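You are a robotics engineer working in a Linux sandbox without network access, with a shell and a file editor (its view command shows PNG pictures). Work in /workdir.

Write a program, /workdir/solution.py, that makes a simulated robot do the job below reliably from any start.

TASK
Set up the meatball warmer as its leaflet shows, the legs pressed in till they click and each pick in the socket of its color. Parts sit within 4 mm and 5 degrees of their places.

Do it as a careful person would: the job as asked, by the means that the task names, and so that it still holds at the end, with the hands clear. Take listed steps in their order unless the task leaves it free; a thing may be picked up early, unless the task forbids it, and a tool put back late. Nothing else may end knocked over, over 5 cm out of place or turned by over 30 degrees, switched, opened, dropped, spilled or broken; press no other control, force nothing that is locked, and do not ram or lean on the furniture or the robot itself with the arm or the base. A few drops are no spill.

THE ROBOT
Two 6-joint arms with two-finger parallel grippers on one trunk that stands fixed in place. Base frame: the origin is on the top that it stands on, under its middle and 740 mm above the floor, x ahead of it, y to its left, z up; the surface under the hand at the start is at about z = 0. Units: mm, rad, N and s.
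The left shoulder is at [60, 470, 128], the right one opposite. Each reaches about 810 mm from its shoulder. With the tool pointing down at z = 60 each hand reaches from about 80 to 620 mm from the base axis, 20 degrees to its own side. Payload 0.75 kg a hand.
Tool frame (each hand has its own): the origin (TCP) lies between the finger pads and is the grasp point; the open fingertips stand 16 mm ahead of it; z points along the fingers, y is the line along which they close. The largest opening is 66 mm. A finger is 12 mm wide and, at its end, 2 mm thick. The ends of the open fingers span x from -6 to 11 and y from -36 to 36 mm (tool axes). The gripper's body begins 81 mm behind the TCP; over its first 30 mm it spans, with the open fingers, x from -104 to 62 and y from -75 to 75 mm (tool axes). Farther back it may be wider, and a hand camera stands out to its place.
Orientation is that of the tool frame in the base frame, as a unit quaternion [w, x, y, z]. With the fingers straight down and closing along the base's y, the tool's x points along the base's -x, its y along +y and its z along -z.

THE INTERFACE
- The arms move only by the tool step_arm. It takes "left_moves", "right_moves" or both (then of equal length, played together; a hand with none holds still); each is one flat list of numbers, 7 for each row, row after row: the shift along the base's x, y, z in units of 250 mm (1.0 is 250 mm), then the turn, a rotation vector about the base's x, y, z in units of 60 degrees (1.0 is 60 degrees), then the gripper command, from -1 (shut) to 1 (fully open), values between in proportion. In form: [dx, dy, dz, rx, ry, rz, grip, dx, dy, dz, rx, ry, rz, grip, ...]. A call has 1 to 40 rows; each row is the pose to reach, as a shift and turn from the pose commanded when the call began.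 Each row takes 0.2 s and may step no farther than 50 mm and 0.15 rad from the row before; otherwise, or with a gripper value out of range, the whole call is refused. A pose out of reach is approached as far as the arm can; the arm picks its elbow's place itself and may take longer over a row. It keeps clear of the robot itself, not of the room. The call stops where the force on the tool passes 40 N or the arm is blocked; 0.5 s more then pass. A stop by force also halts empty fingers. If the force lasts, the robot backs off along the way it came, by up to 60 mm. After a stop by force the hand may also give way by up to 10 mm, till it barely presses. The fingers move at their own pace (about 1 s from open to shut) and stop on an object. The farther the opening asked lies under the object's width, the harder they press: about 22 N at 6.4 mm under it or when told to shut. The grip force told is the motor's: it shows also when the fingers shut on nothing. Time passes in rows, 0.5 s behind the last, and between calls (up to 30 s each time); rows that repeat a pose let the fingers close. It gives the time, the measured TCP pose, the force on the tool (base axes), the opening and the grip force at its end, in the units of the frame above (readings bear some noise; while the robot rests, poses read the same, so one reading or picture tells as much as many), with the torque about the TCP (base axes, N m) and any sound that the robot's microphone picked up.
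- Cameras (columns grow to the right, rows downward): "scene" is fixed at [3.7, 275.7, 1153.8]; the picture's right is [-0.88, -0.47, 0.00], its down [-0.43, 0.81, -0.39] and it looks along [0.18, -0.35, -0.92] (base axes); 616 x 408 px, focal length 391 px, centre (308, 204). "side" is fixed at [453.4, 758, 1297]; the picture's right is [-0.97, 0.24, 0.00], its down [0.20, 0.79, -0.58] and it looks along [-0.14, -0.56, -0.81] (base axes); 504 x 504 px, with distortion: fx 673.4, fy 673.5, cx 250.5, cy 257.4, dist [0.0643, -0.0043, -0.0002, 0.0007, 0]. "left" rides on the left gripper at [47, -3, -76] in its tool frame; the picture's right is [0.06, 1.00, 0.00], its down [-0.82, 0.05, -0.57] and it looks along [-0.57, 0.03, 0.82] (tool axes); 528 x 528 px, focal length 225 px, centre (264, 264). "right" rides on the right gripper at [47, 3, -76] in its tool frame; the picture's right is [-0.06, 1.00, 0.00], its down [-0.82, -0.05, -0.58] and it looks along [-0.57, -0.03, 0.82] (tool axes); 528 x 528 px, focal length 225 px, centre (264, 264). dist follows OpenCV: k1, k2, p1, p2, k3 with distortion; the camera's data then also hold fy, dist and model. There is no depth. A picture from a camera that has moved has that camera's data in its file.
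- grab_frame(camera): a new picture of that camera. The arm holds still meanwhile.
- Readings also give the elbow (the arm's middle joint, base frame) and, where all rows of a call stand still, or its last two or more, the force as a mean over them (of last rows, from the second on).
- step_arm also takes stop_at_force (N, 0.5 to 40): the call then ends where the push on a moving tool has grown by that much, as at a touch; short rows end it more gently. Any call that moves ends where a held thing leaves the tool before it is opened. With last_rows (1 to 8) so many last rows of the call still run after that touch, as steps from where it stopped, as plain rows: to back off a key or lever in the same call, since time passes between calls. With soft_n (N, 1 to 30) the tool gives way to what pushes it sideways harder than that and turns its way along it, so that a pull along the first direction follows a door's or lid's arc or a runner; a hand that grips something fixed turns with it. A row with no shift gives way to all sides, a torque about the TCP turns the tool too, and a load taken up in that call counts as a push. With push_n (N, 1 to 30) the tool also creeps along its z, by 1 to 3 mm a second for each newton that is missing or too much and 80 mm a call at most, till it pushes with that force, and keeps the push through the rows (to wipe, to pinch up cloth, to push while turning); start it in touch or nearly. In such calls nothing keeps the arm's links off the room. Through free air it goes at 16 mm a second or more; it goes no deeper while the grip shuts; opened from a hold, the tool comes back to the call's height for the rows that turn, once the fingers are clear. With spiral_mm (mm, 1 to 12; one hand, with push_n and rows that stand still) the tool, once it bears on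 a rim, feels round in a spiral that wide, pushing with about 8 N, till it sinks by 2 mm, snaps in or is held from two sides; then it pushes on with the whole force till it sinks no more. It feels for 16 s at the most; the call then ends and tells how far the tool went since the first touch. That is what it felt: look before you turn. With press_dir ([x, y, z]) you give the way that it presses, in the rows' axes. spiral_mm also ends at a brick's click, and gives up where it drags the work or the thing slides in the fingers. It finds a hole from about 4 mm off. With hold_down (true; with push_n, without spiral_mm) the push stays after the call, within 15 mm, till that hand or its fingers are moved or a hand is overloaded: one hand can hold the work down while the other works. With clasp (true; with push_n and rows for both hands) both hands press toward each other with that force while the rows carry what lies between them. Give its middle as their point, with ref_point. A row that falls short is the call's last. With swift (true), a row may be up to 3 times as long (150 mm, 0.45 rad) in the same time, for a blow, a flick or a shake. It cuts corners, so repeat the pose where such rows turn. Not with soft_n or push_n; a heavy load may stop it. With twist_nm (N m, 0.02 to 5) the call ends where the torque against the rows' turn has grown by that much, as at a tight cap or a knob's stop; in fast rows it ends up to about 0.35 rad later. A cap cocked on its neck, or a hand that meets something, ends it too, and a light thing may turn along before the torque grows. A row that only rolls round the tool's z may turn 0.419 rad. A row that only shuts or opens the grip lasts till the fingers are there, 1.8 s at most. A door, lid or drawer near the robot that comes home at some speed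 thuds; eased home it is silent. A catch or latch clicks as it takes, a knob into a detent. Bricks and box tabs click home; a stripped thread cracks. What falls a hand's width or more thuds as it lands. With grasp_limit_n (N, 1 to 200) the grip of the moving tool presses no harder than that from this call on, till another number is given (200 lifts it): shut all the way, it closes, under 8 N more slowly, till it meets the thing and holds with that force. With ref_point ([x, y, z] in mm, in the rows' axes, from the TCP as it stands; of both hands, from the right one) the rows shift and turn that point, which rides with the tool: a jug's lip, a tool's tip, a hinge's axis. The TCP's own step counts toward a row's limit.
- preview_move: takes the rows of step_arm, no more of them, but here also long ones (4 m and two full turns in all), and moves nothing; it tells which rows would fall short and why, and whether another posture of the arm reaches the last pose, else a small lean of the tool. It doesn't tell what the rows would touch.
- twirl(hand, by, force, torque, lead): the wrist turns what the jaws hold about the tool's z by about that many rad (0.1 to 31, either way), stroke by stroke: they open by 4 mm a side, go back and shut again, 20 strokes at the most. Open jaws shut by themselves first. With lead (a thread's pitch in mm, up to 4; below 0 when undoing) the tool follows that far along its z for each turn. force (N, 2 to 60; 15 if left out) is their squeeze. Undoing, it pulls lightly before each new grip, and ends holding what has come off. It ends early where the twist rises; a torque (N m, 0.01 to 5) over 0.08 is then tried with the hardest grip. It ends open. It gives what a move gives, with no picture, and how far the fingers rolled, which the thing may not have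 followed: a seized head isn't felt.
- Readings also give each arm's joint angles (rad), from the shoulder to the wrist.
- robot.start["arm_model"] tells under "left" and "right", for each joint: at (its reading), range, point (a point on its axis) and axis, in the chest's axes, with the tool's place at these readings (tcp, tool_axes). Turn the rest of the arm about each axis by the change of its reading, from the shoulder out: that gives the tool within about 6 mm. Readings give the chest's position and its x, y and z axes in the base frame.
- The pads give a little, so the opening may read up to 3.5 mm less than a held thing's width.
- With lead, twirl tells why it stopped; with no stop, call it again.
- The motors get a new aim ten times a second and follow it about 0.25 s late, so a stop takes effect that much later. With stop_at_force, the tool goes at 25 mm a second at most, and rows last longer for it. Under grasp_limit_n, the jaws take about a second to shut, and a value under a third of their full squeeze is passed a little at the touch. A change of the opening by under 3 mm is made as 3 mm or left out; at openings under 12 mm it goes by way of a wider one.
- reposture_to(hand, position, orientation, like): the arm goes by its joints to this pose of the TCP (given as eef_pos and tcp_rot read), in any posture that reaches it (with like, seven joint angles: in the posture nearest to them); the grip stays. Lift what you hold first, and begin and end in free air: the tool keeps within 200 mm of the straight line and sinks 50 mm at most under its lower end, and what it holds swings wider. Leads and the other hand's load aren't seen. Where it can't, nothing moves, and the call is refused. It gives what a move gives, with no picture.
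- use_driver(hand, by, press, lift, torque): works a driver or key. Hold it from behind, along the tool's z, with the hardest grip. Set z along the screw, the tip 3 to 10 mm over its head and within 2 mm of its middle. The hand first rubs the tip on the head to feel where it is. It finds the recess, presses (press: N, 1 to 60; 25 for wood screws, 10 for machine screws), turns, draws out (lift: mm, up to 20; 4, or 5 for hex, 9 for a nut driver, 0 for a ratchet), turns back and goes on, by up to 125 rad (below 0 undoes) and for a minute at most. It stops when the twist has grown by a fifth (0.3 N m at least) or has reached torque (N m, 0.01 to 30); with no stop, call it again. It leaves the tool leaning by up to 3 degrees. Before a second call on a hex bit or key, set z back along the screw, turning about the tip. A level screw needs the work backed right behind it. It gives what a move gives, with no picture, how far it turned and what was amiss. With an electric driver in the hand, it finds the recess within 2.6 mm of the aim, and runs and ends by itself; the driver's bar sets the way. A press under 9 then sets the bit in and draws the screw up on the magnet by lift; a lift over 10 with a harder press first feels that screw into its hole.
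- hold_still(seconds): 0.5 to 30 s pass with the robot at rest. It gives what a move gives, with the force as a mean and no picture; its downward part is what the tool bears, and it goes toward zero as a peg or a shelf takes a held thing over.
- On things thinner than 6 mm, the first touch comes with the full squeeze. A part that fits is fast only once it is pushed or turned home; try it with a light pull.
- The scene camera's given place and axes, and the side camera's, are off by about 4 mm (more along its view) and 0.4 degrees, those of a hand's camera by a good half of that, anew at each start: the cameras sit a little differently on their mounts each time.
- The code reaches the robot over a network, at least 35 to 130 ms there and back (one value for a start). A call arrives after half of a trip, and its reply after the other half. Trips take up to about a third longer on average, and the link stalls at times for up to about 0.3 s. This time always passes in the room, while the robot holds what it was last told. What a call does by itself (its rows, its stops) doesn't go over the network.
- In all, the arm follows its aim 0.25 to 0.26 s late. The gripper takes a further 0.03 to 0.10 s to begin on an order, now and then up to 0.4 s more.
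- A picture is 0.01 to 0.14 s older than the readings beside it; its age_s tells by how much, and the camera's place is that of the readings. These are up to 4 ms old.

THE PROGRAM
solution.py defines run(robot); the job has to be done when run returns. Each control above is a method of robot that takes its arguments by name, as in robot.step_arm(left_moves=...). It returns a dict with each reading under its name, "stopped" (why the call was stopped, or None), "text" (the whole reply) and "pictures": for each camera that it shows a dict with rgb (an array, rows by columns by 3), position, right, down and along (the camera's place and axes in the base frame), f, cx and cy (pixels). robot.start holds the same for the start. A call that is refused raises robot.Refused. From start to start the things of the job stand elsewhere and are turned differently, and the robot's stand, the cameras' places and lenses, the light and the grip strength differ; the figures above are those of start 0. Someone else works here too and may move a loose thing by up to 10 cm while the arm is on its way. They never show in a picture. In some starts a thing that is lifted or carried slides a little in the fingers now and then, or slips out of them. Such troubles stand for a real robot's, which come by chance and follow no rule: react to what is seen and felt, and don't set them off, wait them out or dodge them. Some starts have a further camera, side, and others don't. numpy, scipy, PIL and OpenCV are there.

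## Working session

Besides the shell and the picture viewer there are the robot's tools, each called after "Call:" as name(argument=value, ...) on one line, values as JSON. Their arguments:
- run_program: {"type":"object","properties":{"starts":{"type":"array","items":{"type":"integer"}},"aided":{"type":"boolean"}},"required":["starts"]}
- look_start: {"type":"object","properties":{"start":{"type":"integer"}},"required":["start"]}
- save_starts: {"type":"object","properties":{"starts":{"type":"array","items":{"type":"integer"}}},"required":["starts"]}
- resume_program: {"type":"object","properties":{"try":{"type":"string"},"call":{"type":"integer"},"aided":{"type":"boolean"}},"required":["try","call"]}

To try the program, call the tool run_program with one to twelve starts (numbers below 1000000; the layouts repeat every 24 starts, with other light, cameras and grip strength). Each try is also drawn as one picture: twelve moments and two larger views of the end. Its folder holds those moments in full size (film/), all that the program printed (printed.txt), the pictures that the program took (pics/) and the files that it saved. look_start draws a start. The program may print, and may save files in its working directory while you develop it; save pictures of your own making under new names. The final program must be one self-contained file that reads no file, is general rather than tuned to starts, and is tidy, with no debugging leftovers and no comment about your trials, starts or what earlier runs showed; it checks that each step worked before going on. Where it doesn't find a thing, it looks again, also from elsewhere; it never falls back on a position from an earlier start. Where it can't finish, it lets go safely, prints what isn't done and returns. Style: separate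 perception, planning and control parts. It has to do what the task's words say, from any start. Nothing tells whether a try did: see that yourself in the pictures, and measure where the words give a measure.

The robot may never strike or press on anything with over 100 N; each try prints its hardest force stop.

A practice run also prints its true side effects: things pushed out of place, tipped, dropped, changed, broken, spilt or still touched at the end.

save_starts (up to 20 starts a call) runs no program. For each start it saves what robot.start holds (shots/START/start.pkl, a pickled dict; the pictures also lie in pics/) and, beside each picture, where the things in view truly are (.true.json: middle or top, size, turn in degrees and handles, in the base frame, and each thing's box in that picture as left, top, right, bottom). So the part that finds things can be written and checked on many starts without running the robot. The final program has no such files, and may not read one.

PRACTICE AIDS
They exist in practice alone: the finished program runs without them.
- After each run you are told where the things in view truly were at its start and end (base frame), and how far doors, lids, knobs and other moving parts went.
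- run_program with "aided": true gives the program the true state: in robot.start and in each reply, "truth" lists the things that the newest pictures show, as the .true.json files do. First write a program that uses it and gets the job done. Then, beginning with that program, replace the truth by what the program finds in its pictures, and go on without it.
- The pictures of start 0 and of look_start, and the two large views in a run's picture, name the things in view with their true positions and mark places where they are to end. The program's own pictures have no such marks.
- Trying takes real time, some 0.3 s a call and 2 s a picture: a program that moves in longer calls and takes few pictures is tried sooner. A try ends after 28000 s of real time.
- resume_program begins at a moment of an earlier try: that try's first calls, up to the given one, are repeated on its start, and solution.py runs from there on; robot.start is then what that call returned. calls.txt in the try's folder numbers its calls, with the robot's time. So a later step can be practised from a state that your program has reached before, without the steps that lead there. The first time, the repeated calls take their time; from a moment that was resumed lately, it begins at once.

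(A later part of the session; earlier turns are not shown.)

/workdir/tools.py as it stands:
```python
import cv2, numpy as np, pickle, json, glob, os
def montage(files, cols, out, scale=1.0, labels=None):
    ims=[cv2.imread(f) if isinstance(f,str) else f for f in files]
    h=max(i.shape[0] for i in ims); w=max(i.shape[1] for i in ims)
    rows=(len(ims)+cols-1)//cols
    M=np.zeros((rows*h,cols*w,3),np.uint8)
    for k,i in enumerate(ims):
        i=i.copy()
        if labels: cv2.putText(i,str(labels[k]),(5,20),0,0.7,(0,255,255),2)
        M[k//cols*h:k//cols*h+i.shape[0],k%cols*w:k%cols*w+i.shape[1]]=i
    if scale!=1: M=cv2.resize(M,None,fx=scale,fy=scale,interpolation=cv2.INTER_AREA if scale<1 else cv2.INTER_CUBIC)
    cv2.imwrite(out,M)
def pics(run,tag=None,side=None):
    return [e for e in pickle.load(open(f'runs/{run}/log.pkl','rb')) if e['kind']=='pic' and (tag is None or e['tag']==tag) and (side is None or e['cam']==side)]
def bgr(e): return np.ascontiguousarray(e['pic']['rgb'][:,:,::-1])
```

```bash
cd /workdir && cat src/e_planning.py
```

```text
# --------------------------------------------------------------------------------------------
# Planning
# --------------------------------------------------------------------------------------------

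SIDES = ("left", "right")
OTHER_SIDE = {"left": "right", "right": "left"}
OUTWARD = {"left": 1, "right": -1}
FOREARM_SHAPE = Shape(tubes=[(0, 0, 0, 40, -30, FOREARM)])
FOREARM_SPHERES = np.array([[0, 0, z, 36] for z in range(0, 301, 50)])
LINE_OF_SIGHT = unit(np.array([-0.09, 0, 1]))    # through the middle of a hand camera's free field
FAR = 40.0


class Trouble(Exception):
    """A step did not go as planned."""


class NoWay(Trouble):
    """An arm can't get to where it is wanted."""


@dataclass(eq=False)
class Grasp:
    tool: np.ndarray     # in the part's frame
    width: float
    hover: float         # how far the hand comes down onto it
    cost: float = 0.0
    margin: float = 6.0  # between the part and each finger on the way down
    blind: bool = False  # the hand camera can't see the end that goes into the seat

    @property
    def opening(self):
        return self.width + 2 * self.margin


def pinch(middle, lowest, lean, radius=0.0, yaw=0.0):
    """A tool pose whose pads centre on a height and whose tips reach down to another.

    The fingers close along a line through the part's axis, on a spot at this radius from it.
    """
    depth = (middle - lowest - 5 * abs(np.sin(lean * DEG))) / np.cos(lean * DEG)
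    return (pose(axes=rot_z(yaw * DEG)) @ pose([0, radius, middle], tool_axes(0, lean * DEG))
            @ pose([0.085 * depth - 3.6, 0, depth - 16.2]))


def rim_grasps(middle, lowest, radius, yaws, width, hover, leans):
    return [Grasp(pinch(middle, lowest, lean, radius * side, yaw + 90 * side), width, hover, abs(lean - 10) / 60)
            for side, yaw, lean in product((-1, 1), yaws, leans)]


def lying_grasp(width, along, lean, yaw, **options):
    """A grasp across a lying rod; with yaw 0 the rod's foot is on the hand camera's side."""
    tool = inverse(lying(width / 2)) @ pose([along, 0, 0]) @ pinch(width / 2 + 0.8, 1.8, lean, yaw=yaw)
    return Grasp(tool, width, 30, **options)


GRASPS = {
    CUPS: [Grasp(pinch(10.5, 6, lean), 45.6, 26, abs(lean - 5) / 40 + (6 - margin) / 6, margin)
           for lean in (-25, -12, 0, 12, 25) for margin in (6, 3.5)],
    TEA_LIGHTS: [Grasp(pinch(16.5, 11.5, lean), 37.8, 26, abs(lean - 5) / 40 + (6 - margin) / 6, margin)
                 for lean in (-25, -12, 0, 12, 25) for margin in (6, 3.5)],
    LEGS: [Grasp(pinch(40, 28, lean), 14.6, 54, abs(lean - 12) / 30) for lean in (0, 12, 24)]
    + [lying_grasp(14.6, 46, lean, 0, cost=2) for lean in (-44, -35)]
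    + [lying_grasp(14.6, 40, lean, 0, blind=True) for lean in (-15, 10, 35)],
    RINGS: rim_grasps(5.5, 1.8, 51.3, (30, 45, 60, 75, 90), 17.8, 28, (-10, 0, 10, 20, 30)),
    POTS: rim_grasps(58, 45, 56.4, (45, 60, 75, 90, 105, 120, 135), 2.8, 42, (-10, 0, 10, 20, 30)),
    LIDS: [Grasp(pinch(36, 27, lean), 27.6, 34, abs(lean - 25) / 60) for lean in (10, 25, 40)],
    PICKS: [lying_grasp(11.4, 88, lean, 0, cost=(lean + 44) / 10) for lean in (-44, -38)]
    + [lying_grasp(11.4, 92, lean, yaw, cost=abs(lean - 10) / 60, blind=True)
       for lean, yaw in product((-20, 0, 20, 40), (0, 180))],
}
# The fingertips stand on a leg's shoulder, with its pin between them.
PRESS_GRASPS = [Grasp(pinch(66, 63, lean), 6.6, 22, abs(lean) / 4, margin=2.2) for lean in (0, 8)]


@dataclass
class Seat:
    """Where a part is to be set down."""
    frame: np.ndarray
    depth: float = 0.0      # how far it sinks in from where it first meets the seat
    proud: float = 0.0      # how far it stays above the seat until it is pressed in
    final: bool = True

    def error(self, kind, frame):
        """How far a pose is off, as the largest share of what is allowed."""
        nearest = min(kind.alike(self.frame), key=lambda option: np.linalg.norm(option - frame))
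        turn = np.arccos(min(1, frame[:3, 2] @ nearest[:3, 2]))
        if kind.symmetry and kind is not PICKS:
            turn = np.linalg.norm(to_twist(inverse(nearest) @ frame)[3:])
        shift = apply(frame, kind.shape.centre) - apply(nearest, kind.shape.centre)
        return max(np.hypot(*shift[:2]) / 3.2, abs(shift[2]) / 2, turn / (4 * DEG))


@dataclass
class Move:
    grasp: Grasp
    start: np.ndarray
    end: np.ndarray
    cost: float

    @property
    def hover(self):
        tool = self.start @ self.grasp.tool
        return shifted(tool, way_up(tool) * self.grasp.hover)


def dots(points):
    """Spheres of no size."""
    return np.c_[points, np.zeros(len(points))]


def loaded_spheres(width, shape, frame):
    """The hand's spheres, and points for a part that it holds."""
    return np.r_[hand_spheres(width), dots(apply(frame, shape.skin))]


def way_up(tool):
    """The direction nearest to up in which the fingers slide past what lies between them."""
    return unit(UP - tool[2, 1] * tool[:3, 1])


def gaps_to(tools, spheres, obstacles):
    """The gap between spheres that ride on the tool and each obstacle, at each tool pose."""
    tools = np.array(tools)
    points = (spheres[:, :3] @ tools[:, :3, :3].transpose(0, 2, 1) + tools[:, None, :3, 3]).reshape(-1, 3)
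    radii = np.tile(spheres[:, 3], len(tools))
    gaps = np.full((len(obstacles), len(points)), FAR)
    for row, (shape, frame) in zip(gaps, obstacles):
        near = np.linalg.norm(points - apply(frame, shape.centre), axis=1) < shape.radius + radii + FAR
        if near.any():
            row[near] = np.minimum(shape.distance(apply(inverse(frame), points[near])) - radii[near], FAR)
    return gaps.reshape(len(obstacles), len(tools), -1).min(2)


def clearance(tools, spheres, obstacles):
    return gaps_to(tools, spheres, obstacles).min(0)


class Planner:
    """Chooses grasps, viewpoints and routes that the arms reach and that touch nothing."""
    TRAVEL_GAP = 14.0
    AWKWARD = 12.0

    def __init__(self, scene, calibration, arms):
        self.scene, self.calibration, self.arms = scene, calibration, arms
        self.random = np.random.default_rng(0)

    def obstacles(self, side, without=None):
        other = self.arms[OTHER_SIDE[side]]
        return self.scene.obstacles(without) + [(hand_shape(MAX_OPENING), other.tool),
                                                (FOREARM_SHAPE, forearm_frame(other.side, other.joints))]

    def room(self, side, tool):
        """How far a pose keeps the joints from their limits, the arm from the trunk and the elbow from the wall."""
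        joints, board = self.calibration.joints(side, tool), self.scene.board
        elbow = SHOULDERS[side] + rot_z(joints[0])[:, 0] * UPPER_ARM[2] * np.sin(joints[1])
        return min(joint_room(joints), 2 * (WAIST_INWARD + joints[0] * OUTWARD[side]),
                   ((elbow - board[:3, 3]) @ board[:3, 1] - RIGHT_WALL - 45) / 100)

    def handholds(self, side, part, frame, grasp):
        """The ways to have a grasp on a part at a pose, as (cost, the part's pose), the cheapest first."""
        options, tools = [], []
        for option in part.kind.alike(frame):
            tool = option @ grasp.tool
            way = [shifted(tool, way_up(tool) * grasp.hover * share) for share in (0, 0.3, 1)]
            room = min(self.room(side, way[0]), self.room(side, way[-1])) if tool[2, 2] < -0.2 else 0
            if room > 0.03:
                turn = wrap(heading(-tool[:3, 0]) - heading(tool[:3, 3] - SHOULDERS[side]))
                options.append((0.14 / room + 0.12 * abs(turn), option))
                tools += way
        if not options:
            return []
        gaps = gaps_to(tools, hand_spheres(grasp.opening), self.scene.obstacles(part))
        gaps = gaps.reshape(len(gaps), -1, 3).min(2).T
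        return sorted(((cost + (1.5 / (gap + 0.5)).sum(), option) for (cost, option), gap in zip(options, gaps)
                       if gap.min() > 0.3), key=lambda option: option[0])

    def moves(self, side, part, start, seat, grasps=None):
        """The ways for one arm to take a part from a pose to a seat, the cheapest first."""
        moves = []
        for grasp in grasps or GRASPS[part.kind]:
            takes = self.handholds(side, part, start, grasp)
            puts = self.handholds(side, part, seat.frame, grasp) if takes else []
            extra = grasp.cost + 2 * part.mishaps[grasp] + self.AWKWARD * (grasp.blind and seat.final)
            moves += [Move(grasp, frame, puts[0][1], extra + cost + puts[0][0]) for cost, frame in takes[:8:2] if puts]
        return sorted(moves, key=lambda move: move.cost)

    def plan(self, part, seat, working, grasps=None):
        """An arm, its ways to move a part, and where to: the seat, or a place to take it anew from."""
        options = [(moves[0].cost + 0.5 * (side != working), side, moves, seat) for side in SIDES
                   if (moves := self.moves(side, part, part.frame, seat, grasps))]
        if not grasps and not any(cost < self.AWKWARD for cost, *_ in options):
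            options += self._detours(part, seat)
        for _, side, moves, target in sorted(options, key=lambda option: option[0]):
            moves = list(islice((move for move in moves[:12] if grasps or self._has_route(side, part, move)), 4))
            if moves:
                return side, moves, target
        raise Trouble(f"no grasp takes the {part} to its place")

    def _detours(self, part, seat):
        """Options that lay the part down somewhere, for the same or the other arm to take it anew."""
        grasps = GRASPS[part.kind]
        for first, second in product(SIDES, SIDES):
            takes = [grasp for grasp in grasps if self.handholds(first, part, part.frame, grasp)]
            puts = [grasp for grasp in grasps if not grasp.blind and self.handholds(second, part, seat.frame, grasp)]
            for rest in self.stopovers(part, (second, puts), (first, takes)) if takes and puts else []:
                there, onward = self.moves(first, part, part.frame, rest), self.moves(second, part, rest.frame, seat)
                if any(self._has_route(second, part, move) for move in onward[:2]):
                    yield there[0].cost + onward[0].cost + 3, first, there, rest

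    def _has_route(self, side, part, move):
        start, end = (raised(frame @ move.grasp.tool, 25) for frame in (move.start, move.end))
        spheres = loaded_spheres(move.grasp.width, part.kind.shape, inverse(move.grasp.tool))
        return any(self.routes(side, start, end, spheres, self.scene.obstacles(part)))

    def stopovers(self, part, *hands):
        """Free places to lay a part at which each hand (side, grasps) has one of its grasps, the handiest first."""
        def rated(spots):
            return [(cost, spot) for spot in spots if (cost := self._unhandiness(part, spot, hands)) < np.inf]

        def handiest(options):
            return sorted(options, key=lambda option: option[0])[:5]

        options = []
        for _ in range(60):
            if len(options) < 15:
                options += rated(self.random.uniform((130, -450, -np.pi), (500, 450, np.pi), (1000, 3)))
        options = handiest(options)
        for scale in (1, 0.7, 0.4):
            options = [handiest([option] + rated(option[1] + scale * self.random.normal(0, (12, 15, 0.2), (30, 3))))[0]
                       for option in options]
        return [Seat(self._laid(part.kind, spot), final=False) for _, spot in handiest(options)]

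    def _laid(self, kind, spot):
        """A part's pose when it lies with its middle on a spot (x, y, heading)."""
        rest = kind.rests[-1]
        return (pose([*spot[:2], self.scene.ground(spot[None, :2])[0]], rot_z(spot[2]))
                @ shifted(rest, -apply(rest, kind.shape.centre) * [1, 1, 0]))

    def _unhandiness(self, part, spot, hands):
        """What it costs the hands to have a part on a spot; infinite unless the spot is level, free and in reach."""
        if any(np.linalg.norm(spot[:2] - SHOULDERS[side][:2]) > 680 for side, _ in hands):
            return np.inf
        frame, outline = self._laid(part.kind, spot), dots(part.kind.shape.skin)
        heights = self.scene.ground(np.vstack([apply(frame, outline[:, :3])[:, :2] + step
                                               for step in spread_round(10, 4)]))
        if not heights.min() == heights.max() < BOARD_TOP:
            return np.inf
        total = 0
        for side, grasps in hands:
            total += min((grasp.cost + cost for grasp in grasps
                          for cost, _ in self.handholds(side, part, frame, grasp)), default=np.inf)
            if total == np.inf:
                return total
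        return total if clearance([frame], outline, self.scene.others(part)) > 20 else np.inf

    def routes(self, side, start, end, spheres, obstacles, floor=0):
        """Lists of strokes (up, across and down) from one pose to another that stay clear, the plainest first."""
        ends = np.array([start, end])
        end_gaps = clearance(ends, spheres, obstacles)
        beside = clearance([raised(tool, 200) for tool in ends], spheres, obstacles)
        least_room = min(0, self.room(side, start), self.room(side, end)) - 0.03
        for heights, sweep in self._sweeps(side, ends[:, 2, 3].min(), floor):
            over_start, over_end = (raised(tool, max(0, height - tool[2, 3])) for tool, height in zip(ends, heights))
            if min(self.room(side, over_start), self.room(side, over_end)) < least_room:
                continue
            strokes = [straight(start, over_start), sweep(over_start, over_end), straight(over_end, end)]
            up, across, down = ([stroke(0)] + waypoints(stroke, 25, 0.2) for stroke in strokes)
            away = np.linalg.norm(np.array(across)[:, None, :2, 3] - ends[:, :2, 3], axis=2)
            needed = np.r_[np.full(len(up), min(end_gaps[0] - 1.5, 4)),
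                           np.minimum((beside - 1.5 + 0.2 * away).min(1), self.TRAVEL_GAP),
                           np.full(len(down), min(end_gaps[1] - 1.5, 4))]
            tools = up + across + down
            if (all(self.room(side, tool) > least_room for tool in across[::2])
                    and (clearance(tools, spheres, obstacles) > needed).all()
                    and self._arm_follows(side, tools, obstacles)):
                yield strokes

    def viewpoints(self, side, target, distance, obstacles, cost):
        """Tool poses that show a point to the hand camera, the cheapest first."""
        radial = heading(target - SHOULDERS[side])
        offset = self.calibration.mounts[side][:3, 3] + distance * LINE_OF_SIGHT
        options = []
        for turn, lean in product(np.arange(-120, 121, 30) * DEG, np.arange(-30, 61, 15) * DEG):
            axes = tool_axes(radial + turn, lean)
            tool = pose(target - axes @ offset, axes)
            room = self.room(side, tool)
            if room > 0.05:
                options.append((cost(tool) + 0.15 * abs(turn) + max(0, 0.25 - room), tool))
        tools = [tool for _, tool in sorted(options, key=lambda option: option[0])]
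        gaps = clearance(tools, hand_spheres(MAX_OPENING), obstacles) if tools else []
        return [tool for tool, gap in zip(tools, gaps) if gap > 20]

    def _arm_follows(self, side, tools, obstacles):
        """Whether the joints run smoothly through these poses, and the forearm stays clear."""
        joints = [self.calibration.joints(side, tool) for tool in tools]
        things = [obstacle for obstacle in obstacles if obstacle[0] is not ROBOT_BODY]
        return (np.abs(np.diff(joints, axis=0)).max() < 0.55
                and clearance([forearm_frame(side, angles) for angles in joints], FOREARM_SPHERES, things).min() > 10)

    def _sweeps(self, side, lowest, floor):
        """Ways across with the heights of their ends: straight, by the joints, and then ever wider bows."""
        def by_joints(start, end, bow=0.0):
            first, last = (self.calibration.joints(side, tool) for tool in (start, end))
            return lambda share: self.calibration.tool(side, first + share * (last - first)
                                                       + bow * np.sin(np.pi * share))

        heights = lowest + np.array([0, 12, 25, 40, 60, 85, 115, 150, 200, 260])
        for levels in (heights[heights >= floor], heights[heights < floor]):
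            for sweep, height in product((straight, by_joints), levels):
                yield (height, height), sweep
        for width in np.linspace(0.3, 1, 150):
            bow = width * self.random.normal([0, -0.15, 0, 0, 0, 0], [0.15, 0.2, 0.25, 0.2, 0.3, 0.2])
            yield lowest + 160 * width * self.random.random(2), partial(by_joints, bow=bow)
```

```bash
cd /workdir && cat src/f_control.py src/g_job.py
```

```text
# --------------------------------------------------------------------------------------------
# Control
# --------------------------------------------------------------------------------------------

def reading_pose(reading, side):
    w, x, y, z = reading[f"{side}_tcp_rot"]
    return pose(reading[f"{side}_eef_pos"], Rotation.from_quat([x, y, z, w]).as_matrix())


class Arm:
    """Moves one tool to true poses, in spite of the friction and the sag of its joints.

    Friction makes each joint trail its aim by a fixed slack, so the aim is put ahead by that much
    whenever a joint has to move. What remains is taken up by reckoning the aim anew from the readings.
    """
    SAG = np.array([0, 0.45, 0.45, 0, 0, 0]) * DEG
    LEAST_MOVE = 0.04 * DEG
    FAST, CARRYING, SLOW = (34, 0.12), (24, 0.09), (5, 0.03)

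    def __init__(self, robot, side, calibration):
        self.robot, self.side, self.calibration = robot, side, calibration
        self.reading = robot.start
        self.aim = self.joints + self.SAG
        self.opening = MAX_OPENING

    @property
    def joints(self):
        return solve_joints(self.side, reading_pose(self.reading, self.side))

    @property
    def tool(self):
        return self.calibration.tool(self.side, self.joints)

    @property
    def width(self):
        return self.reading[f"{self.side}_width"]

    @property
    def push(self):
        """How hard the tool presses down."""
        return self.reading[f"{self.side}_force"][2]

    @property
    def heard_click(self):
        return any(sound in str(self.reading.get("heard")) for sound in ("snap", "click"))

    def slack(self, joints):
        reach = np.linalg.norm((forward(self.side, joints)[:3, 3] - SHOULDERS[self.side])[:2])
        return np.array([0.12, np.clip(0.0014 * reach, 0.3, 0.75), 0.36, 0.13, 0.15, 0.14]) * DEG

    def follow(self, strokes, pace, rest=0, touching=False):
        """Runs along strokes; touching says that the tool may be held back at their end."""
        tools = [tool for stroke in strokes for tool in waypoints(stroke, *pace)]
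        aims, moved, lead = self._aims(tools)
        self._play(aims + aims[-1:] * rest)
        if not touching:
            joints, slack = self.joints, self.slack(self.joints)
            reckoned = np.where(moved, joints + lead, np.clip(self.aim, joints - slack, joints + slack))
            self.aim = self.aim + (1 if len(aims) > 5 else 0.7) * (reckoned - self.aim)

    def go(self, tool, touching=False):
        self.follow([straight(self.tool, tool)], self.SLOW, touching=touching)

    def home_in(self, target, way, point, tolerance):
        """Comes down a line to a pose in shrinking steps, till a point of the tool is near enough to the line."""
        for attempt in range(3):
            if attempt or (self.tool[:3, 3] - target[:3, 3]) @ way > 12:
                self.go(shifted(target, way * (8 + 3 * attempt)))
            for height in (4, 2.4, 1.4, 0.6, 0, -0.4):
                self.go(shifted(target, way * height))
                miss = np.linalg.norm(np.cross(apply(self.tool, point) - apply(target, point), way))
                if height < 3 and miss < tolerance:
                    return
            if miss < 1.6 * tolerance:
                return

    def relax(self):
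        """Ends any push of the tool on what it touches."""
        self._play([self.joints])

    def grip(self, opening):
        self.opening = min(opening, MAX_OPENING)
        self._play([self.aim])

    def preview(self, strokes):
        """What the robot says about following these strokes."""
        tools = [tool for stroke in strokes for tool in waypoints(stroke, 80, 0.4)] or [self.tool]
        try:
            return self.robot.preview_move(**self._rows([self.calibration.joints(self.side, tool)
                                                         for tool in tools[-40:]]))["text"]
        except self.robot.Refused:
            return ""

    def picture(self):
        return self.robot.grab_frame(camera=self.side)["pictures"][self.side]

    def _aims(self, tools):
        anchor = self.joints
        lead, moved, aims = self.aim - anchor, np.zeros(6, bool), [self.aim]
        for tool in tools:
            goal = self.calibration.joints(self.side, tool)
            moves = np.abs(goal - anchor) > self.LEAST_MOVE
            lead = np.where(moves, np.sign(goal - anchor) * self.slack(goal), lead)
            anchor, moved = np.where(moves, goal, anchor), moved | moves
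            steps = steps_between(self._commanded(aims[-1]), self._commanded(anchor + lead), 46, 0.14)
            aims += list(np.linspace(aims[-1], anchor + lead, int(steps) + 2)[1:])
        return aims[1:] or aims, moved, lead

    def _commanded(self, aim):
        return forward(self.side, aim - self.SAG)

    def _rows(self, aims):
        start, rows = self._commanded(self.aim), []
        for tool in map(self._commanded, aims):
            rows += [*(tool[:3, 3] - start[:3, 3]) / 250,
                     *rotation_vector(tool[:3, :3] @ start[:3, :3].T) / (60 * DEG),
                     2 * self.opening / MAX_OPENING - 1]
        return {f"{self.side}_moves": [float(value) for value in rows]}

    def _play(self, aims):
        for batch in np.array_split(aims, (len(aims) + 39) // 40):
            try:
                self.reading = self.robot.step_arm(**self._rows(batch))
            except self.robot.Refused as refusal:
                raise Trouble(f"the {self.side} arm refused a move ({refusal})") from refusal
            self.aim = batch[-1]
            if self.reading["stopped"] or "out of reach" in self.reading["text"]:
                self.aim = self.joints + self.SAG
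                raise Trouble(f"the {self.side} arm was stopped ({self.reading['stopped'] or 'out of reach'})")


# --------------------------------------------------------------------------------------------
# The job
# --------------------------------------------------------------------------------------------

PADS = pose([3, 0, 10])      # in the tool's frame


@dataclass
class Load:
    """A part in the fingers."""
    part: Part
    grasp: Grasp
    frame: np.ndarray        # in the tool's frame
    origin: np.ndarray       # where it was taken from


class Job:
    ATTEMPTS = 7
    CRUISING_HEIGHT = 110.0
    PRESS_LIMIT = 31.0

    def __init__(self, robot):
        self.robot = robot
        self.calibration = Calibration({side: inverse(reading_pose(robot.start, side))
                                        @ camera_pose(robot.start["pictures"][side]) for side in SIDES})
        self.arms = {side: Arm(robot, side, self.calibration) for side in SIDES}
        self.scene = Scene(self.calibration)
        self.planner = Planner(self.scene, self.calibration, self.arms)
        self.arm = self.arms["right"]      # the one at work; the other is parked
        self.grasp = None                  # from when the fingers go down to a part until they are clear again
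        self.load = None
        self.greys = {side: np.ones(3) for side in SIDES}
        self.sockets = {}
        self.seats = {}

    # ---- getting about

    def travel(self, ends, rest=1, beyond=None):
        """Goes to the first of these tool poses that there is a way to, and on from to the pose beyond it."""
        arm, load = self.arm, self.load
        spheres = loaded_spheres(arm.width, load.part.kind.shape, load.frame) if load else hand_spheres(arm.width)
        obstacles = self.planner.obstacles(arm.side)
        for index, end in enumerate(ends[:24]):
            onward = [straight(end, beyond[index])] if beyond else []
            floor = self.CRUISING_HEIGHT if not load and flat_distance(arm.tool, end) > 110 else 0
            for strokes in islice(self.planner.routes(arm.side, arm.tool, end, spheres, obstacles, floor), 0, 9, 3):
                verdict = arm.preview(strokes + onward)
                if "short" not in verdict:
                    arm.follow(strokes, Arm.CARRYING if load else Arm.FAST, rest)
                    return index
                if "no clear posture" in verdict:
                    break
        raise NoWay(f"the {arm.side} arm finds no way")

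    def park(self):
        self.travel([pose([x, 440 * OUTWARD[self.arm.side], z], DOWN) for x, z in ((290, 230), (330, 270))], rest=0)

    def use(self, side):
        if side != self.arm.side:
            self.park()
            self.arm = self.arms[side]

    def sides_for(self, point):
        """Both arms, the one first that is handier for a point."""
        return sorted(SIDES, key=lambda side: np.linalg.norm(point - SHOULDERS[side]) - 230 * (side == self.arm.side))

    # ---- looking

    def look(self):
        arm = self.arm
        view = self.calibration.view(arm.side, arm.picture(), arm.width)
        view.grey = self.greys[arm.side]
        if flat_distance(view.tool, self.scene.board) < 200:
            held = [(self.load.part.kind.shape, view.tool @ self.load.frame)] if self.load else []
            self.scene.register(view, held)
        return view

    def tour(self, stops):
        """Shows points to the hand camera and pauses at each; stops are (point, distance, yaw, lean)."""
        side = self.arm.side
        if self.arm.opening < MAX_OPENING:
            self.arm.grip(MAX_OPENING)
        for target, distance, yaw, lean in stops:
            wanted = tool_axes(heading(target - SHOULDERS[side]) + yaw * DEG, lean * DEG)
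            try:
                self.travel(self.planner.viewpoints(side, target, distance, self.planner.obstacles(side),
                                                    lambda tool: 3 * np.linalg.norm(tool[:3, :3] - wanted)))
            except NoWay:
                continue
            yield

    def calibrate(self):
        """Learns the errors of the arm at work from pictures of the board; gives their views."""
        arm, pictures, readings = self.arm, [], []
        target = apply(self.scene.board, [0, 20 * OUTWARD[arm.side], 20])
        for _ in self.tour((target, *stop) for stop in ((290, 0, 15), (220, -60, 0), (200, -60, 40), (240, 0, 55),
                                                        (190, 0, 20), (260, 60, 40), (200, 80, 10))):
            pictures.append(arm.picture())
            readings.append(reading_pose(arm.reading, arm.side))
        self.calibration.fit_mount(arm.side, pictures, readings)
        found = sum(self.calibration.learn(self.calibration.view(arm.side, picture, arm.width))
                    for picture in pictures)
        if found < 4:
            raise Trouble(f"the {arm.side} camera does not find the board")
        views = [self.calibration.view(arm.side, picture, arm.width) for picture in pictures]
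        self.greys[arm.side] = board_grey(views, self.scene.board)
        for view in views:
            view.grey = self.greys[arm.side]
        return views

    def survey(self, thorough=False):
        """Views of the arm's side of the table; a thorough survey takes in the middle and the rim as well."""
        stops = [(420, 230, 30), (280, 220, 30), (150, 260, 0), (140, 340, 30), (210, 460, 0), (300, 430, 0),
                 (430, 430, 0)]
        if thorough:
            stops += [(540, 400, 0), (500, 150, -30), (380, 60, 0), (260, 60, 30), (170, 70, 0)]
        outward = OUTWARD[self.arm.side]
        return [self.look() for _ in self.tour((np.array([x, y * outward, 10]), 290, yaw * outward, 5)
                                               for x, y, yaw in stops)]

    def inspect(self, target, distance):
        """Views of a point from two sides."""
        for side in self.sides_for(target):
            self.use(side)
            views = [self.look() for _ in self.tour((target, distance, yaw, 25) for yaw in (-40, 40))]
            if views:
                return views
        raise NoWay("no arm gets to a viewpoint")

    def prepare(self):
        """Calibrates both arms and finds the sockets' colours, the trays and the parts."""
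        self.calibration.expect_board(find_board(View(self.robot.start["pictures"]["scene"])).frame)
        board_views, views = [], {}
        for side in SIDES:
            self.use(side)
            board_views += self.calibrate()
        self.sockets = socket_colours(board_views, self.scene.board)
        for side in SIDES:
            self.use(side)
            views[side] = self.survey()
        self.scene.trays = [find_tray(views[side], self.scene.board, OUTWARD[side]).frame for side in SIDES]
        for part in self.scene.parts:
            side = "left" if part.kind in (POTS, LIDS, RINGS) else "right"
            part.frame = self.scene.search(part, views[side], Scene.PLACES, part.kind.rests[:1])

    def hunt(self, part):
        """Searches for a lost part: first round the places where it is guessed, then all over the table."""
        for guess in part.guesses:
            point = apply(guess, part.kind.shape.centre)
            part.frame = self.scene.search(part, self.inspect(point, 270), places_round(point), part.kind.rests)
            if part.frame is not None:
                return
        views = []
        for side in (self.arm.side, OTHER_SIDE[self.arm.side]):
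            self.use(side)
            views += self.survey(thorough=True)
            part.frame = self.scene.search(part, views, Scene.PLACES, part.kind.rests)
            if part.frame is not None:
                return
        raise Trouble(f"the {part} is nowhere to be seen")

    def locate(self, part):
        """Measures a part from nearby, after a search if it is not where it was; gives the views."""
        for _ in range(3):
            if part.frame is None:
                self.hunt(part)
            views = self.inspect(part.centre, 135 + part.kind.shape.radius)
            frame, merit = self.scene.identify(part, views, part.frame)
            if merit > Scene.LEAST_MERIT + 0.1 and self.scene.colour_share(part, views, frame) > 0.2:
                part.frame, part.guesses = frame, []
                self.scene.refresh(views, part)
                return views
            part.frame, part.guesses = None, [part.frame]
        raise Trouble(f"the {part} is not seen clearly")

    def measure_load(self):
        """Makes sure that the part is still in the fingers and looks how it lies there; gives the view."""
        load = self.load
        if not self.grips():
            raise Trouble(f"the {load.part} has slipped out")
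        view = self.look()
        doubts = spread([0.7, 0.4, 0.7], [0.8, 1.2, 0.8]), spread([3, 0.6, 3], [2, 1 if load.grasp.blind else 8, 2])
        kept, slid = (self.scene.measure(load.part, [view], view.tool @ load.frame, doubt, inverse(load.frame) @ PADS)
                      for doubt in doubts)
        frame, merit = slid if slid[1] > kept[1] + 0.04 else kept
        if merit > Scene.LEAST_MERIT:
            load.frame = inverse(view.tool) @ frame
        return view

    # ---- taking and putting

    def grab(self, part, moves, views):
        """Closes the fingers on a part in the first of these ways that there is a route to."""
        arm = self.arm
        move = moves[self.travel([move.hover for move in moves],
                                 beyond=[move.start @ move.grasp.tool for move in moves])]
        grasp, view = move.grasp, self.look()
        seen, _ = self.scene.measure(part, views + [view], move.start, spread([1.5, 1.5, 0.7], [0.3, 0.3, 2]))
        if self.scene.measure(part, [view], seen, spread(0.7, 0.7))[1] < Scene.LEAST_MERIT:
            raise Trouble(f"the {part} has been moved")
        part.frame, self.grasp = seen, grasp
        tool = inverse(view.correction) @ seen @ grasp.tool
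        arm.grip(grasp.opening)
        arm.home_in(shifted(tool, way_up(tool) * 7), way_up(tool), PADS[:3, 3], min(1.2, grasp.margin / 3))
        arm.go(shifted(tool, way_up(tool) * 2.5))
        arm.go(tool)
        arm.grip(0)
        if not self.grips():
            part.mishaps[grasp] += 1
            raise Trouble(f"the fingers missed the {part}")
        frame = inverse(view.correction @ arm.tool) @ seen
        frame[1, 3] = inverse(grasp.tool)[1, 3]
        return Load(part, grasp, frame, seen)

    def grips(self):
        return -4.5 < self.arm.width - self.grasp.width < 2.5 and self.arm.width > 0.3

    def take(self, part, moves, views):
        self.load, part.frame = self.grab(part, moves, views), None
        self.arm.go(raised(self.arm.tool, 20))
        self.measure_load()

    def let_go(self):
        arm, grasp = self.arm, self.grasp
        self.load = self.grasp = None
        arm.relax()
        arm.grip(max(grasp.opening, arm.width + 4))
        arm.go(shifted(arm.tool, way_up(arm.tool) * (grasp.hover + 15)))

    def put(self, seat):
        """Sets the part in the fingers down on a seat."""
        arm, load = self.arm, self.load
        part, grasp = load.part, load.grasp
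        held = replace(grasp, tool=inverse(load.frame))
        goals = [frame for _, frame in self.planner.handholds(arm.side, part, seat.frame, held)
                 or self.planner.handholds(arm.side, part, seat.frame, grasp)]
        goal = goals[self.travel([raised(goal, seat.depth + 16) @ inverse(load.frame) for goal in goals])]
        # A single camera judges depth least well, so later tries aim a little nearer or farther.
        for aside in (0, 0, 0.9, -0.9, 0):
            view = self.measure_load()
            seated = inverse(view.correction) @ goal @ inverse(load.frame)
            seated = shifted(seated, aside * np.cross(seated[:3, 1], UP))
            arm.home_in(raised(seated, seat.depth + 3), UP, load.frame[:3, 3], 0.6)
            if self.lower(raised(seated, seat.proud), seat.depth + 3 - seat.proud):
                part.frame = goal
                self.let_go()
                return
            arm.go(raised(seated, seat.depth + 16))
        raise Trouble(f"the {part} does not go into its place")

    def lower(self, seated, start):
        """Sinks the tool from a height over a pose; tells whether it got there."""
        for height in [*np.linspace(start, -1.2, int(start / 4.5) + 2)[1:], -4.5]:
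            self.arm.go(raised(seated, height), touching=True)
            gap = self.arm.tool[2, 3] - seated[2, 3]
            if height < 0 and gap < 2.5:
                return True
            if gap > height + 6.5:
                break
        return False

    def press(self, part, seat, moves, views):
        """Pushes a part that stands in its seat home; tells whether it clicked."""
        arm, standing = self.arm, self.grab(part, moves, views).origin
        upright = pose(seat.frame[:3, 3], levelled(standing)[:3, :3])
        home = upright @ inverse(standing) @ arm.tool
        for depth in range(0, 46, 3):
            arm.go(raised(home, -depth), touching=True)
            clicked = arm.heard_click
            if clicked or arm.push > self.PRESS_LIMIT:
                break
        part.frame = upright
        self.let_go()
        return clicked

    def recover(self, seat):
        """Gets the hand empty and clear after trouble on the way to a seat."""
        arm, load = self.arm, self.load
        if load:
            load.part.mishaps[load.grasp] += 1
            arm.grip(0)
            if self.grips():
                self.set_aside()
        if self.load:
            fallen = arm.tool @ load.frame
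            below = raised(fallen, self.scene.ground(fallen[None, :2, 3])[0] - apply(fallen, load.part.kind.shape.skin)[:, 2].min())
            load.part.guesses = [frame for frame in (seat.frame, load.origin) if flat_distance(frame, fallen) < 40] + [below]
        if self.grasp:
            self.let_go()

    def set_aside(self):
        """Puts the part in the fingers back where it was or, failing that, on a free place."""
        def seats():
            yield Seat(load.origin, depth=12)
            yield from self.planner.stopovers(load.part, (self.arm.side, [load.grasp]))

        load = self.load
        for seat in seats():
            if self.load:
                with suppress(Trouble):
                    self.put(seat)
                    return

    # ---- the steps

    def advance(self, part, seat):
        """Looks at a part and does the next thing that it needs; tells whether it is in its seat."""
        views = self.locate(part)
        error = seat.error(part.kind, part.frame)
        if error < 1 and not seat.proud:
            return True
        pressing = seat.proud and error < 3
        side, moves, target = self.planner.plan(part, seat, self.arm.side, PRESS_GRASPS if pressing else None)
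        if side != self.arm.side:
            self.use(side)
            views = []
        if pressing:
            sunk = part.frame[2, 3] < seat.frame[2, 3] + seat.proud / 2
            return self.press(part, seat, moves, views) or sunk
        self.take(part, moves, views)
        self.put(target)
        return False

    def assemble(self, part, seat):
        """Brings a part into its seat and makes sure that it is there."""
        self.seats[part], part.placed = seat, False
        for _ in range(self.ATTEMPTS):
            try:
                if self.advance(part, seat):
                    part.placed = True
                    return
            except Trouble as trouble:
                print(f"Trying again, as {trouble}.")
                with suppress(Trouble):
                    self.recover(seat)
        raise Trouble(f"the {part} does not get into its place")

    def fit(self, kind, place, height, depth, proud=0.0, colour=None):
        """Assembles the next part of a kind at a place on the board; gives where it came to sit."""
        part = next(part for part in self.scene.parts
                    if part.kind is kind and part not in self.seats and colour in (None, part.colour))
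        self.assemble(part, Seat(self.scene.board @ pose([*place, height]), depth, proud))
        return apply(inverse(self.scene.board), part.frame[:3, 3])[:2]

    def review(self):
        """Looks over the finished warmer from both sides and sets right what has shifted on top of it."""
        views = []
        for side in (self.arm.side, OTHER_SIDE[self.arm.side]):
            self.use(side)
            views += self.inspect(apply(self.scene.board, [0, 80 * OUTWARD[side], 120]), 230)
        for part, seat in list(self.seats.items()):
            if part.placed and part.kind in (LIDS, PICKS) and not self.scene.still_there(part, views):
                with suppress(Trouble):
                    self.assemble(part, seat)

    def set_up(self):
        """The leaflet's steps."""
        for cup in [self.fit(CUPS, place, 21, 3.3) for place in CUP_SEATS]:
            self.fit(TEA_LIGHTS, cup, 25.3, 9.3)
        for place in sorted(LEG_SEATS, key=lambda place: -place[1]):
            self.fit(LEGS, place, 22.3, 12, proud=2)
        ring = self.fit(RINGS, (0, 0), 84.8, 8)
        pot = self.fit(POTS, ring, 86.4, 9)
        self.fit(LIDS, pot, 148.4, 7)
        for colour, place in sorted(self.sockets.items(), key=lambda socket: (-socket[1][1], -socket[1][0])):
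            with suppress(Trouble):
                self.fit(PICKS, place, 21.7, 26.8, colour=colour)
        self.review()


def run(robot):
    job = Job(robot)
    try:
        job.prepare()
        job.set_up()
    except Trouble as trouble:
        print(f"Stopping, as {trouble}.")
    with suppress(Trouble):
        job.park()
    missing = [str(part) for part in job.scene.parts if not part.placed]
    print(f"Not done, as not in place: {', '.join(missing)}." if missing else "The warmer is set up.")
```

```bash
cd /workdir && cat hooks.py wrap.py dev.py ed.py; ls tmp; ls; ls runs 2>/dev/null | tail -20
```

```text
def _bf(job,f): 
    t=_tw(inverse(job.scene.board)@f); return t
def _tilt(f): return f[:2,2]/DEG
_hook(Arm,'home_in',lambda r,n,s,t,way,p,tol: trace('    home_in',n,apply(s.tool,p)-apply(t,p),_tw(inverse(t)@s.tool)[3:]))
_hook(Job,'calibrate',lambda r,n,s: trace('calibrated',s.arm.side,s.calibration.values[:2],s.calibration.values[s.calibration.SLICES[s.arm.side]][:6]/DEG))
_hook(Job,'travel',lambda r,n,s,e,*x,**k: r and trace('    travel option',r))
_hook(Job,'prepare',lambda r,n,s: trace('found',' '.join('%s%s'%(str(p).split()[-1],None if p.frame is None else p.centre.round()) for p in s.scene.parts)))
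_hook(Scene,'register',lambda r,n,s,v,*a: trace('      register',v.tool[:3,3]-(inverse(v.correction)@v.tool)[:3,3],_tw(v.correction)[3:]))
def _meas(r,n,s,p,V,f,*a):
    if _NOW.get('quiet'): return
    d=_tw(inverse(f)@r[0]); trace('      measure',p,len(V),'merit',float(r[1]),'moved',apply(r[0],p.kind.shape.centre)-apply(f,p.kind.shape.centre),d[3:])
_hook(Scene,'measure',_meas)
def _quietly(name,after):
    f=getattr(Scene,name)
    def g(s,*a):
        q=_NOW.get('quiet'); _NOW['quiet']=1; r=f(s,*a); _NOW['quiet']=q
        if not q: after(r,s,*a)
        return r
    setattr(Scene,name,g)
def _searched(r,s,p,V,*a):
    if _NOW['clock']>0 and any(q.placed for q in s.parts) or p.guesses or r is None:
        trace('  SEARCH',p,len(V),None if r is None else (apply(r,p.kind.shape.centre),r[:3,2])); _dump(s,p,V,p.guesses,'search',a,(r,0))
_quietly('search',_searched)
_quietly('identify',lambda r,s,p,V,f:(_meas(r,0,s,p,V,f),_dump(s,p,V,f,None,None,r),trace('      colour',float(s.colour_share(p,V,r[0]))) if not _NOW.get('fake') else 0))
_quietly('still_there',lambda r,s,p,V: r or trace('  NOT THERE',p))
_hook(Job,'locate',lambda r,n,s,p: trace('LOCATED',p,s.arm.side,apply(inverse(s.scene.board),p.frame[:3,3]),'tilt',_tilt(p.frame),'yaw',float(heading((inverse(s.scene.board)@p.frame)[:,0])/DEG)))
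_hook(Planner,'plan',lambda r,n,s,p,seat,w,G=None: trace('  plan',r[0],float(r[1][0].cost),'grasp',(G or GRASPS[p.kind]).index(r[1][0].grasp),'to',r[2].frame[:3,3],r[2].frame[:3,2],'q',s.calibration.joints(r[0],r[1][0].start@r[1][0].grasp.tool)))
_hook(Job,'grab',lambda r,n,s,p,*a: trace('  GRABBED',p,'width',float(s.arm.width),'in hand',_tw(r.frame@r.grasp.tool)))
_hook(Job,'measure_load',lambda r,n,s: trace('    load',_tw(inverse(PADS)@s.load.frame@s.load.grasp.tool@PADS),'width',float(s.arm.width),'q',s.arm.joints))
_hook(Job,'lower',lambda r,n,s,t,seat: trace('    lower',r,n,apply(s.arm.tool,s.load.frame[:3,3])-apply(t,s.load.frame[:3,3]),'F',np.array(s.arm.reading[s.arm.side+'_force'])))
_hook(Job,'press',lambda r,n,s,*a: trace('    PRESS',r,n))
_hook(Job,'put',lambda r,n,s,seat: trace('  PUT'))
_hook(Job,'advance',lambda *a: 0)
_hook(Job,'recover',lambda r,n,s,seat: trace('  RECOVERED',n))
_hook(Job,'review',lambda r,n,s: trace('REVIEWED',n))
_hook(Job,'assemble',lambda r,n,s,p,seat: trace('DONE',p,float(seat.error(p.kind,p.frame))))

_DUMP=[]
_m=Scene.measure
def _measure(s,p,V,f,d,pivot=None):
    r=_m(s,p,V,f,d,pivot)
    if not _NOW.get('quiet'): _dump(s,p,V,f,d,pivot,r)
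    return r
def _dump(s,p,V,f,d,pivot,r):
    _DUMP.append(dict(n=_NOW['n'],part=str(p),index=s.parts.index(p),prior=f,doubt=d,pivot=pivot,frame=r[0],merit=r[1],board=s.board,frames=[q.frame for q in s.parts],trays=s.trays,views=[dict(n=v.n,camera=v.camera,tool=v.tool,opening=v.opening,grey=v.grey,side=v.side,correction=v.correction) for v in V]))
Scene.measure=_measure
_v=Calibration.view
def _view(s,side,picture,opening):
    v=_v(s,side,picture,opening); v.n=_NOW['n']; v.opening=opening; return v
Calibration.view=_view


# ---- development wrapper ----
import pickle as _pk, time as _time, traceback as _tb
_TRACE=[]
_NOW={'clock':0,'n':0,'truth':None}
np.set_printoptions(suppress=True,linewidth=200,precision=1)
def trace(*a):
    _TRACE.append('%4d %6.1f '%(_NOW['n'],_NOW['clock'])+' '.join(('%.2f'%x if isinstance(x,float) else str(x)) for x in a))
    if _NOW.get('echo'): print(_TRACE[-1])
def _tw(f): return to_twist(f)/np.r_[1,1,1,DEG,DEG,DEG]
def _pack(r):
    r=dict(r)
    if r.get('pictures'): r['pictures']={k:dict(p,rgb=cv2.imencode('.png',np.asarray(p['rgb']))[1]) for k,p in r['pictures'].items()}
    return r
class _Rec:
    def __init__(s,robot): s._r=robot; s.start=robot.start; s.Refused=robot.Refused; s.log=[('start',{},_pack(robot.start))]; _NOW['truth']=robot.start.get('truth')
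    def __getattr__(s,name):
        def call(**kw):
            _NOW['n']+=1
            try: r=getattr(s._r,name)(**kw)
            except s.Refused as e: s.log.append((name,kw,{'refused':str(e)})); trace('REFUSED',name,str(e)[:200]); raise
            s.log.append((name,kw,_pack(r))); _NOW['clock']=r.get('clock',_NOW['clock'])
            if name=='grab_frame' and r.get('truth'): _NOW['truth']=r['truth']
            if name!='grab_frame':
                extra=[l for l in r['text'].split('\n') if not l.startswith(('clock','left_','right_','chest','left joints','right joints','every row'))]
                if extra: trace(name,'|'.join(extra)[:260 if name!='preview_move' else 110])
            return r
        return call
def _hook(owner,name,after):
    if not hasattr(owner,name): return
    f=getattr(owner,name)
    def g(*a,**k):
        n=_NOW['n']
        try: r=f(*a,**k)
        except Trouble as e: trace('TROUBLE in',name,e); raise
        after(r,_NOW['n']-n,*a,**k); return r
    setattr(owner,name,g)
exec(_HOOKS)
_run=run
def run(robot):
    rec=_Rec(robot); t=_time.time()
    try: _run(rec)
    except Exception: trace(_tb.format_exc()); print(_tb.format_exc()[-700:])
    finally:
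        if not _NOW.get('echo'):
            trace('end; real',_time.time()-t,'cpu',_time.process_time())
            open('trace.txt','w').write('\n'.join(_TRACE)+'\n'); _pk.dump(rec.log,open('log.pkl','wb')); _pk.dump(_DUMP,open('dump.pkl','wb'))
import glob, pickle, json, sys
exec(''.join(open(f).read() for f in sorted(glob.glob('/workdir/src/[a-e]_*.py'))))
from tools import montage, pics, bgr
np.set_printoptions(suppress=True,linewidth=200,precision=2)
def reading_pose(r,side):
    w,x,y,z=r[side+'_tcp_rot']; return pose(r[side+'_eef_pos'],Rotation.from_quat([x,y,z,w]).as_matrix())
def draw(v,items,scale=2,crop=None,gamma=1):
    im=cv2.resize((255*(v.rgb[:,:,::-1]/255.)**gamma).astype(np.uint8),None,fx=scale,fy=scale,interpolation=cv2.INTER_CUBIC); allp=[]
    for k,(sh,fr) in enumerate(items):
        S,px,n=v.outline(sh,fr); ok=v.sees(apply(fr,S[:,:3])); allp.append(px)
        for u,o in zip((px+.5)*scale-.5,ok):
            if o: cv2.circle(im,(int(round(u[0])),int(round(u[1]))),1,[(0,255,0),(255,0,255),(255,255,0)][k%3],-1)
    if crop:
        c=np.clip((allp[0].min(0)+allp[0].max(0))/2*scale,crop//2,np.array(im.shape[1::-1])-crop//2).astype(int); im=im[c[1]-crop//2:c[1]+crop//2,c[0]-crop//2:c[0]+crop//2]
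    return im
def calibrate_old(run,guess):
    P=pics(run); given={}; mounts={}
    for side in ('left','right'):
        E=[e for e in P if e['cam']==side]
        given[side]=from_twist(np.mean([to_twist(inverse(reading_pose(e['r'],side))@camera_pose(e['pic'])) for e in E],0))
        V=[View(e['pic'],given[side]) for e in E if e['tag']=='board'][:3]
        f=track(V,finger_shape(66),np.eye(4),spread(3,0.02)); mounts[side]=inverse(f.frame)@given[side]
    cal=Calibration(guess,mounts)
    def view(e):
        side=e['cam']; q=solve_joints(side,camera_pose(e['pic'])@inverse(given[side])); v=View(e['pic'],cal.camera(side,q)); v.mask_fingers(cal.tool(side,q),e['r'][side+'_width']); v.q=q; return v
    B=[e for e in P if e['tag']=='board']; n=len(B)//2
    for e in B[:8]+B[n:n+8]:
        v=view(e); f=track([v],BOARD,cal.board(),cal.board_uncertainty(e['cam'],v.q),4000)
        if f.score>.5: cal.add(e['cam'],v.q,inverse(v.camera)@f.frame,f.information)
        else: print('miss',f.score)
    return cal,view,P
def load(run): return pickle.load(open(f'/workdir/runs/{run}/log.pkl','rb'))
def unpack(r):
    r=dict(r)
    if r.get('pictures'): r['pictures']={k:dict(p,rgb=cv2.imdecode(p['rgb'],1)) for k,p in r['pictures'].items()}
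    return r
def cmds(L,side):
    T=reading_pose(L[0][2],side); out=[]
    for n,(name,kw,r) in enumerate(L):
        if name=='step_arm' and side+'_moves' in kw and 'refused' not in r:
            R=np.reshape(kw[side+'_moves'],(-1,7)); x=R[-1]; T=pose(T[:3,3]+x[:3]*250,rotation(x[3:6]*60*DEG)@T[:3,:3])
            qj=np.array(r[side+'_joint angles'])[[0,1,3,4,5,6]]*(np.array([-1,1,1,-1,1,-1]) if side=='left' else 1)
            out.append((n,len(R),solve_joints(side,T),solve_joints(side,reading_pose(r,side)),qj))
    return out
def c8(k):
    D=pickle.load(open(f'/workdir/tmp/c8_{k}.pkl','rb')); cal=Calibration({}); cal.__dict__.update(D['cal'])
    V={s:[cal.view(s,p[0],65.9) for p in D['P'][s]] for s in ('left','right')}
    for s in V:
        for v,p in zip(V[s],D['P'][s]): v.truth=p[2]
    return cal,V,D

_L={}
def dump(run): return pickle.load(open(f'/workdir/runs/{run}/dump.pkl','rb'))
def restore(run,d):
    if run not in _L: _L.clear(); _L[run]=load(run)
    class C:
        def board(s): return d['board']
    sc=Scene(C()); sc.trays=d['trays']
    for p,f in zip(sc.parts,d['frames']): p.frame=f
    V=[]
    for e in d['views']:
        v=View(unpack(_L[run][e['n']][2])['pictures'][e['side']],e['camera']); v.tool=e['tool']; v.grey=e['grey']; v.side=e['side']; v.mask_fingers(e['opening']); v.truth=_L[run][e['n']][2].get('truth'); V.append(v)
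    p=sc.parts[d['index']]; sc._block(V,p)
    return sc,p,V
def sub(f,*pairs):
    f='/workdir/'+f; s=open(f).read()
    for a,b in pairs:
        assert a in s,(f,a); s=s.replace(a,b)
    open(f,'w').write(s)
def span(f,a,b,new):
    f='/workdir/'+f; s=open(f).read(); i=s.index(a); j=s.index(b,i) if b else len(s); open(f,'w').write(s[:i]+new+s[j:])
D.pkl
V.pkl
a.txt
b.txt
body.pkl
body.py
c8_0.pkl
c8_1.pkl
c8_10.pkl
c8_11.pkl
c8_2.pkl
c8_3.pkl
c8_4.pkl
c8_5.pkl
c8_6.pkl
c8_7.pkl
c8_8.pkl
c8_9.pkl
calls.py
col.pkl
dbg.py
dbg2.py
dbg3.py
e1.py
e2.py
e3.py
hs.py
land.py
m.png
m2.png
o.png
parts.pkl
poses.pkl
poses2.pkl
post.py
press.py
prev.py
q.py
r1.py
raw.py
refit.py
show.py
sum.py
t.sh
t1.py
tip.py
truth.py
v.png
w.py
wall.py
ba.py
ba2.py
ba3.py
build.py
cache8.py
col.py
det.py
det2.py
dev.py
dims.py
ed.py
edge.py
exp1.py
fake.py
fakeall.sh
fing.py
hooks.py
kfit.py
kfit2.py
kin.py
lib0.py
pics
plot.py
replay.py
runs
shots
solution.py
src
src_012
start0
t1.py
t2.py
t3.py
t4.py
t5.py
t6.py
t7.py
tmp
tools.py
vis.py
wrap.py
009_start0
010_start0
010_start1
011_start0
011_start1
011_start4
012_start0
012_start14
012_start17
012_start2
012_start22
012_start5
013_start12
013_start13
013_start15
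013_start16
013_start18
013_start19
013_start20
013_start5
```

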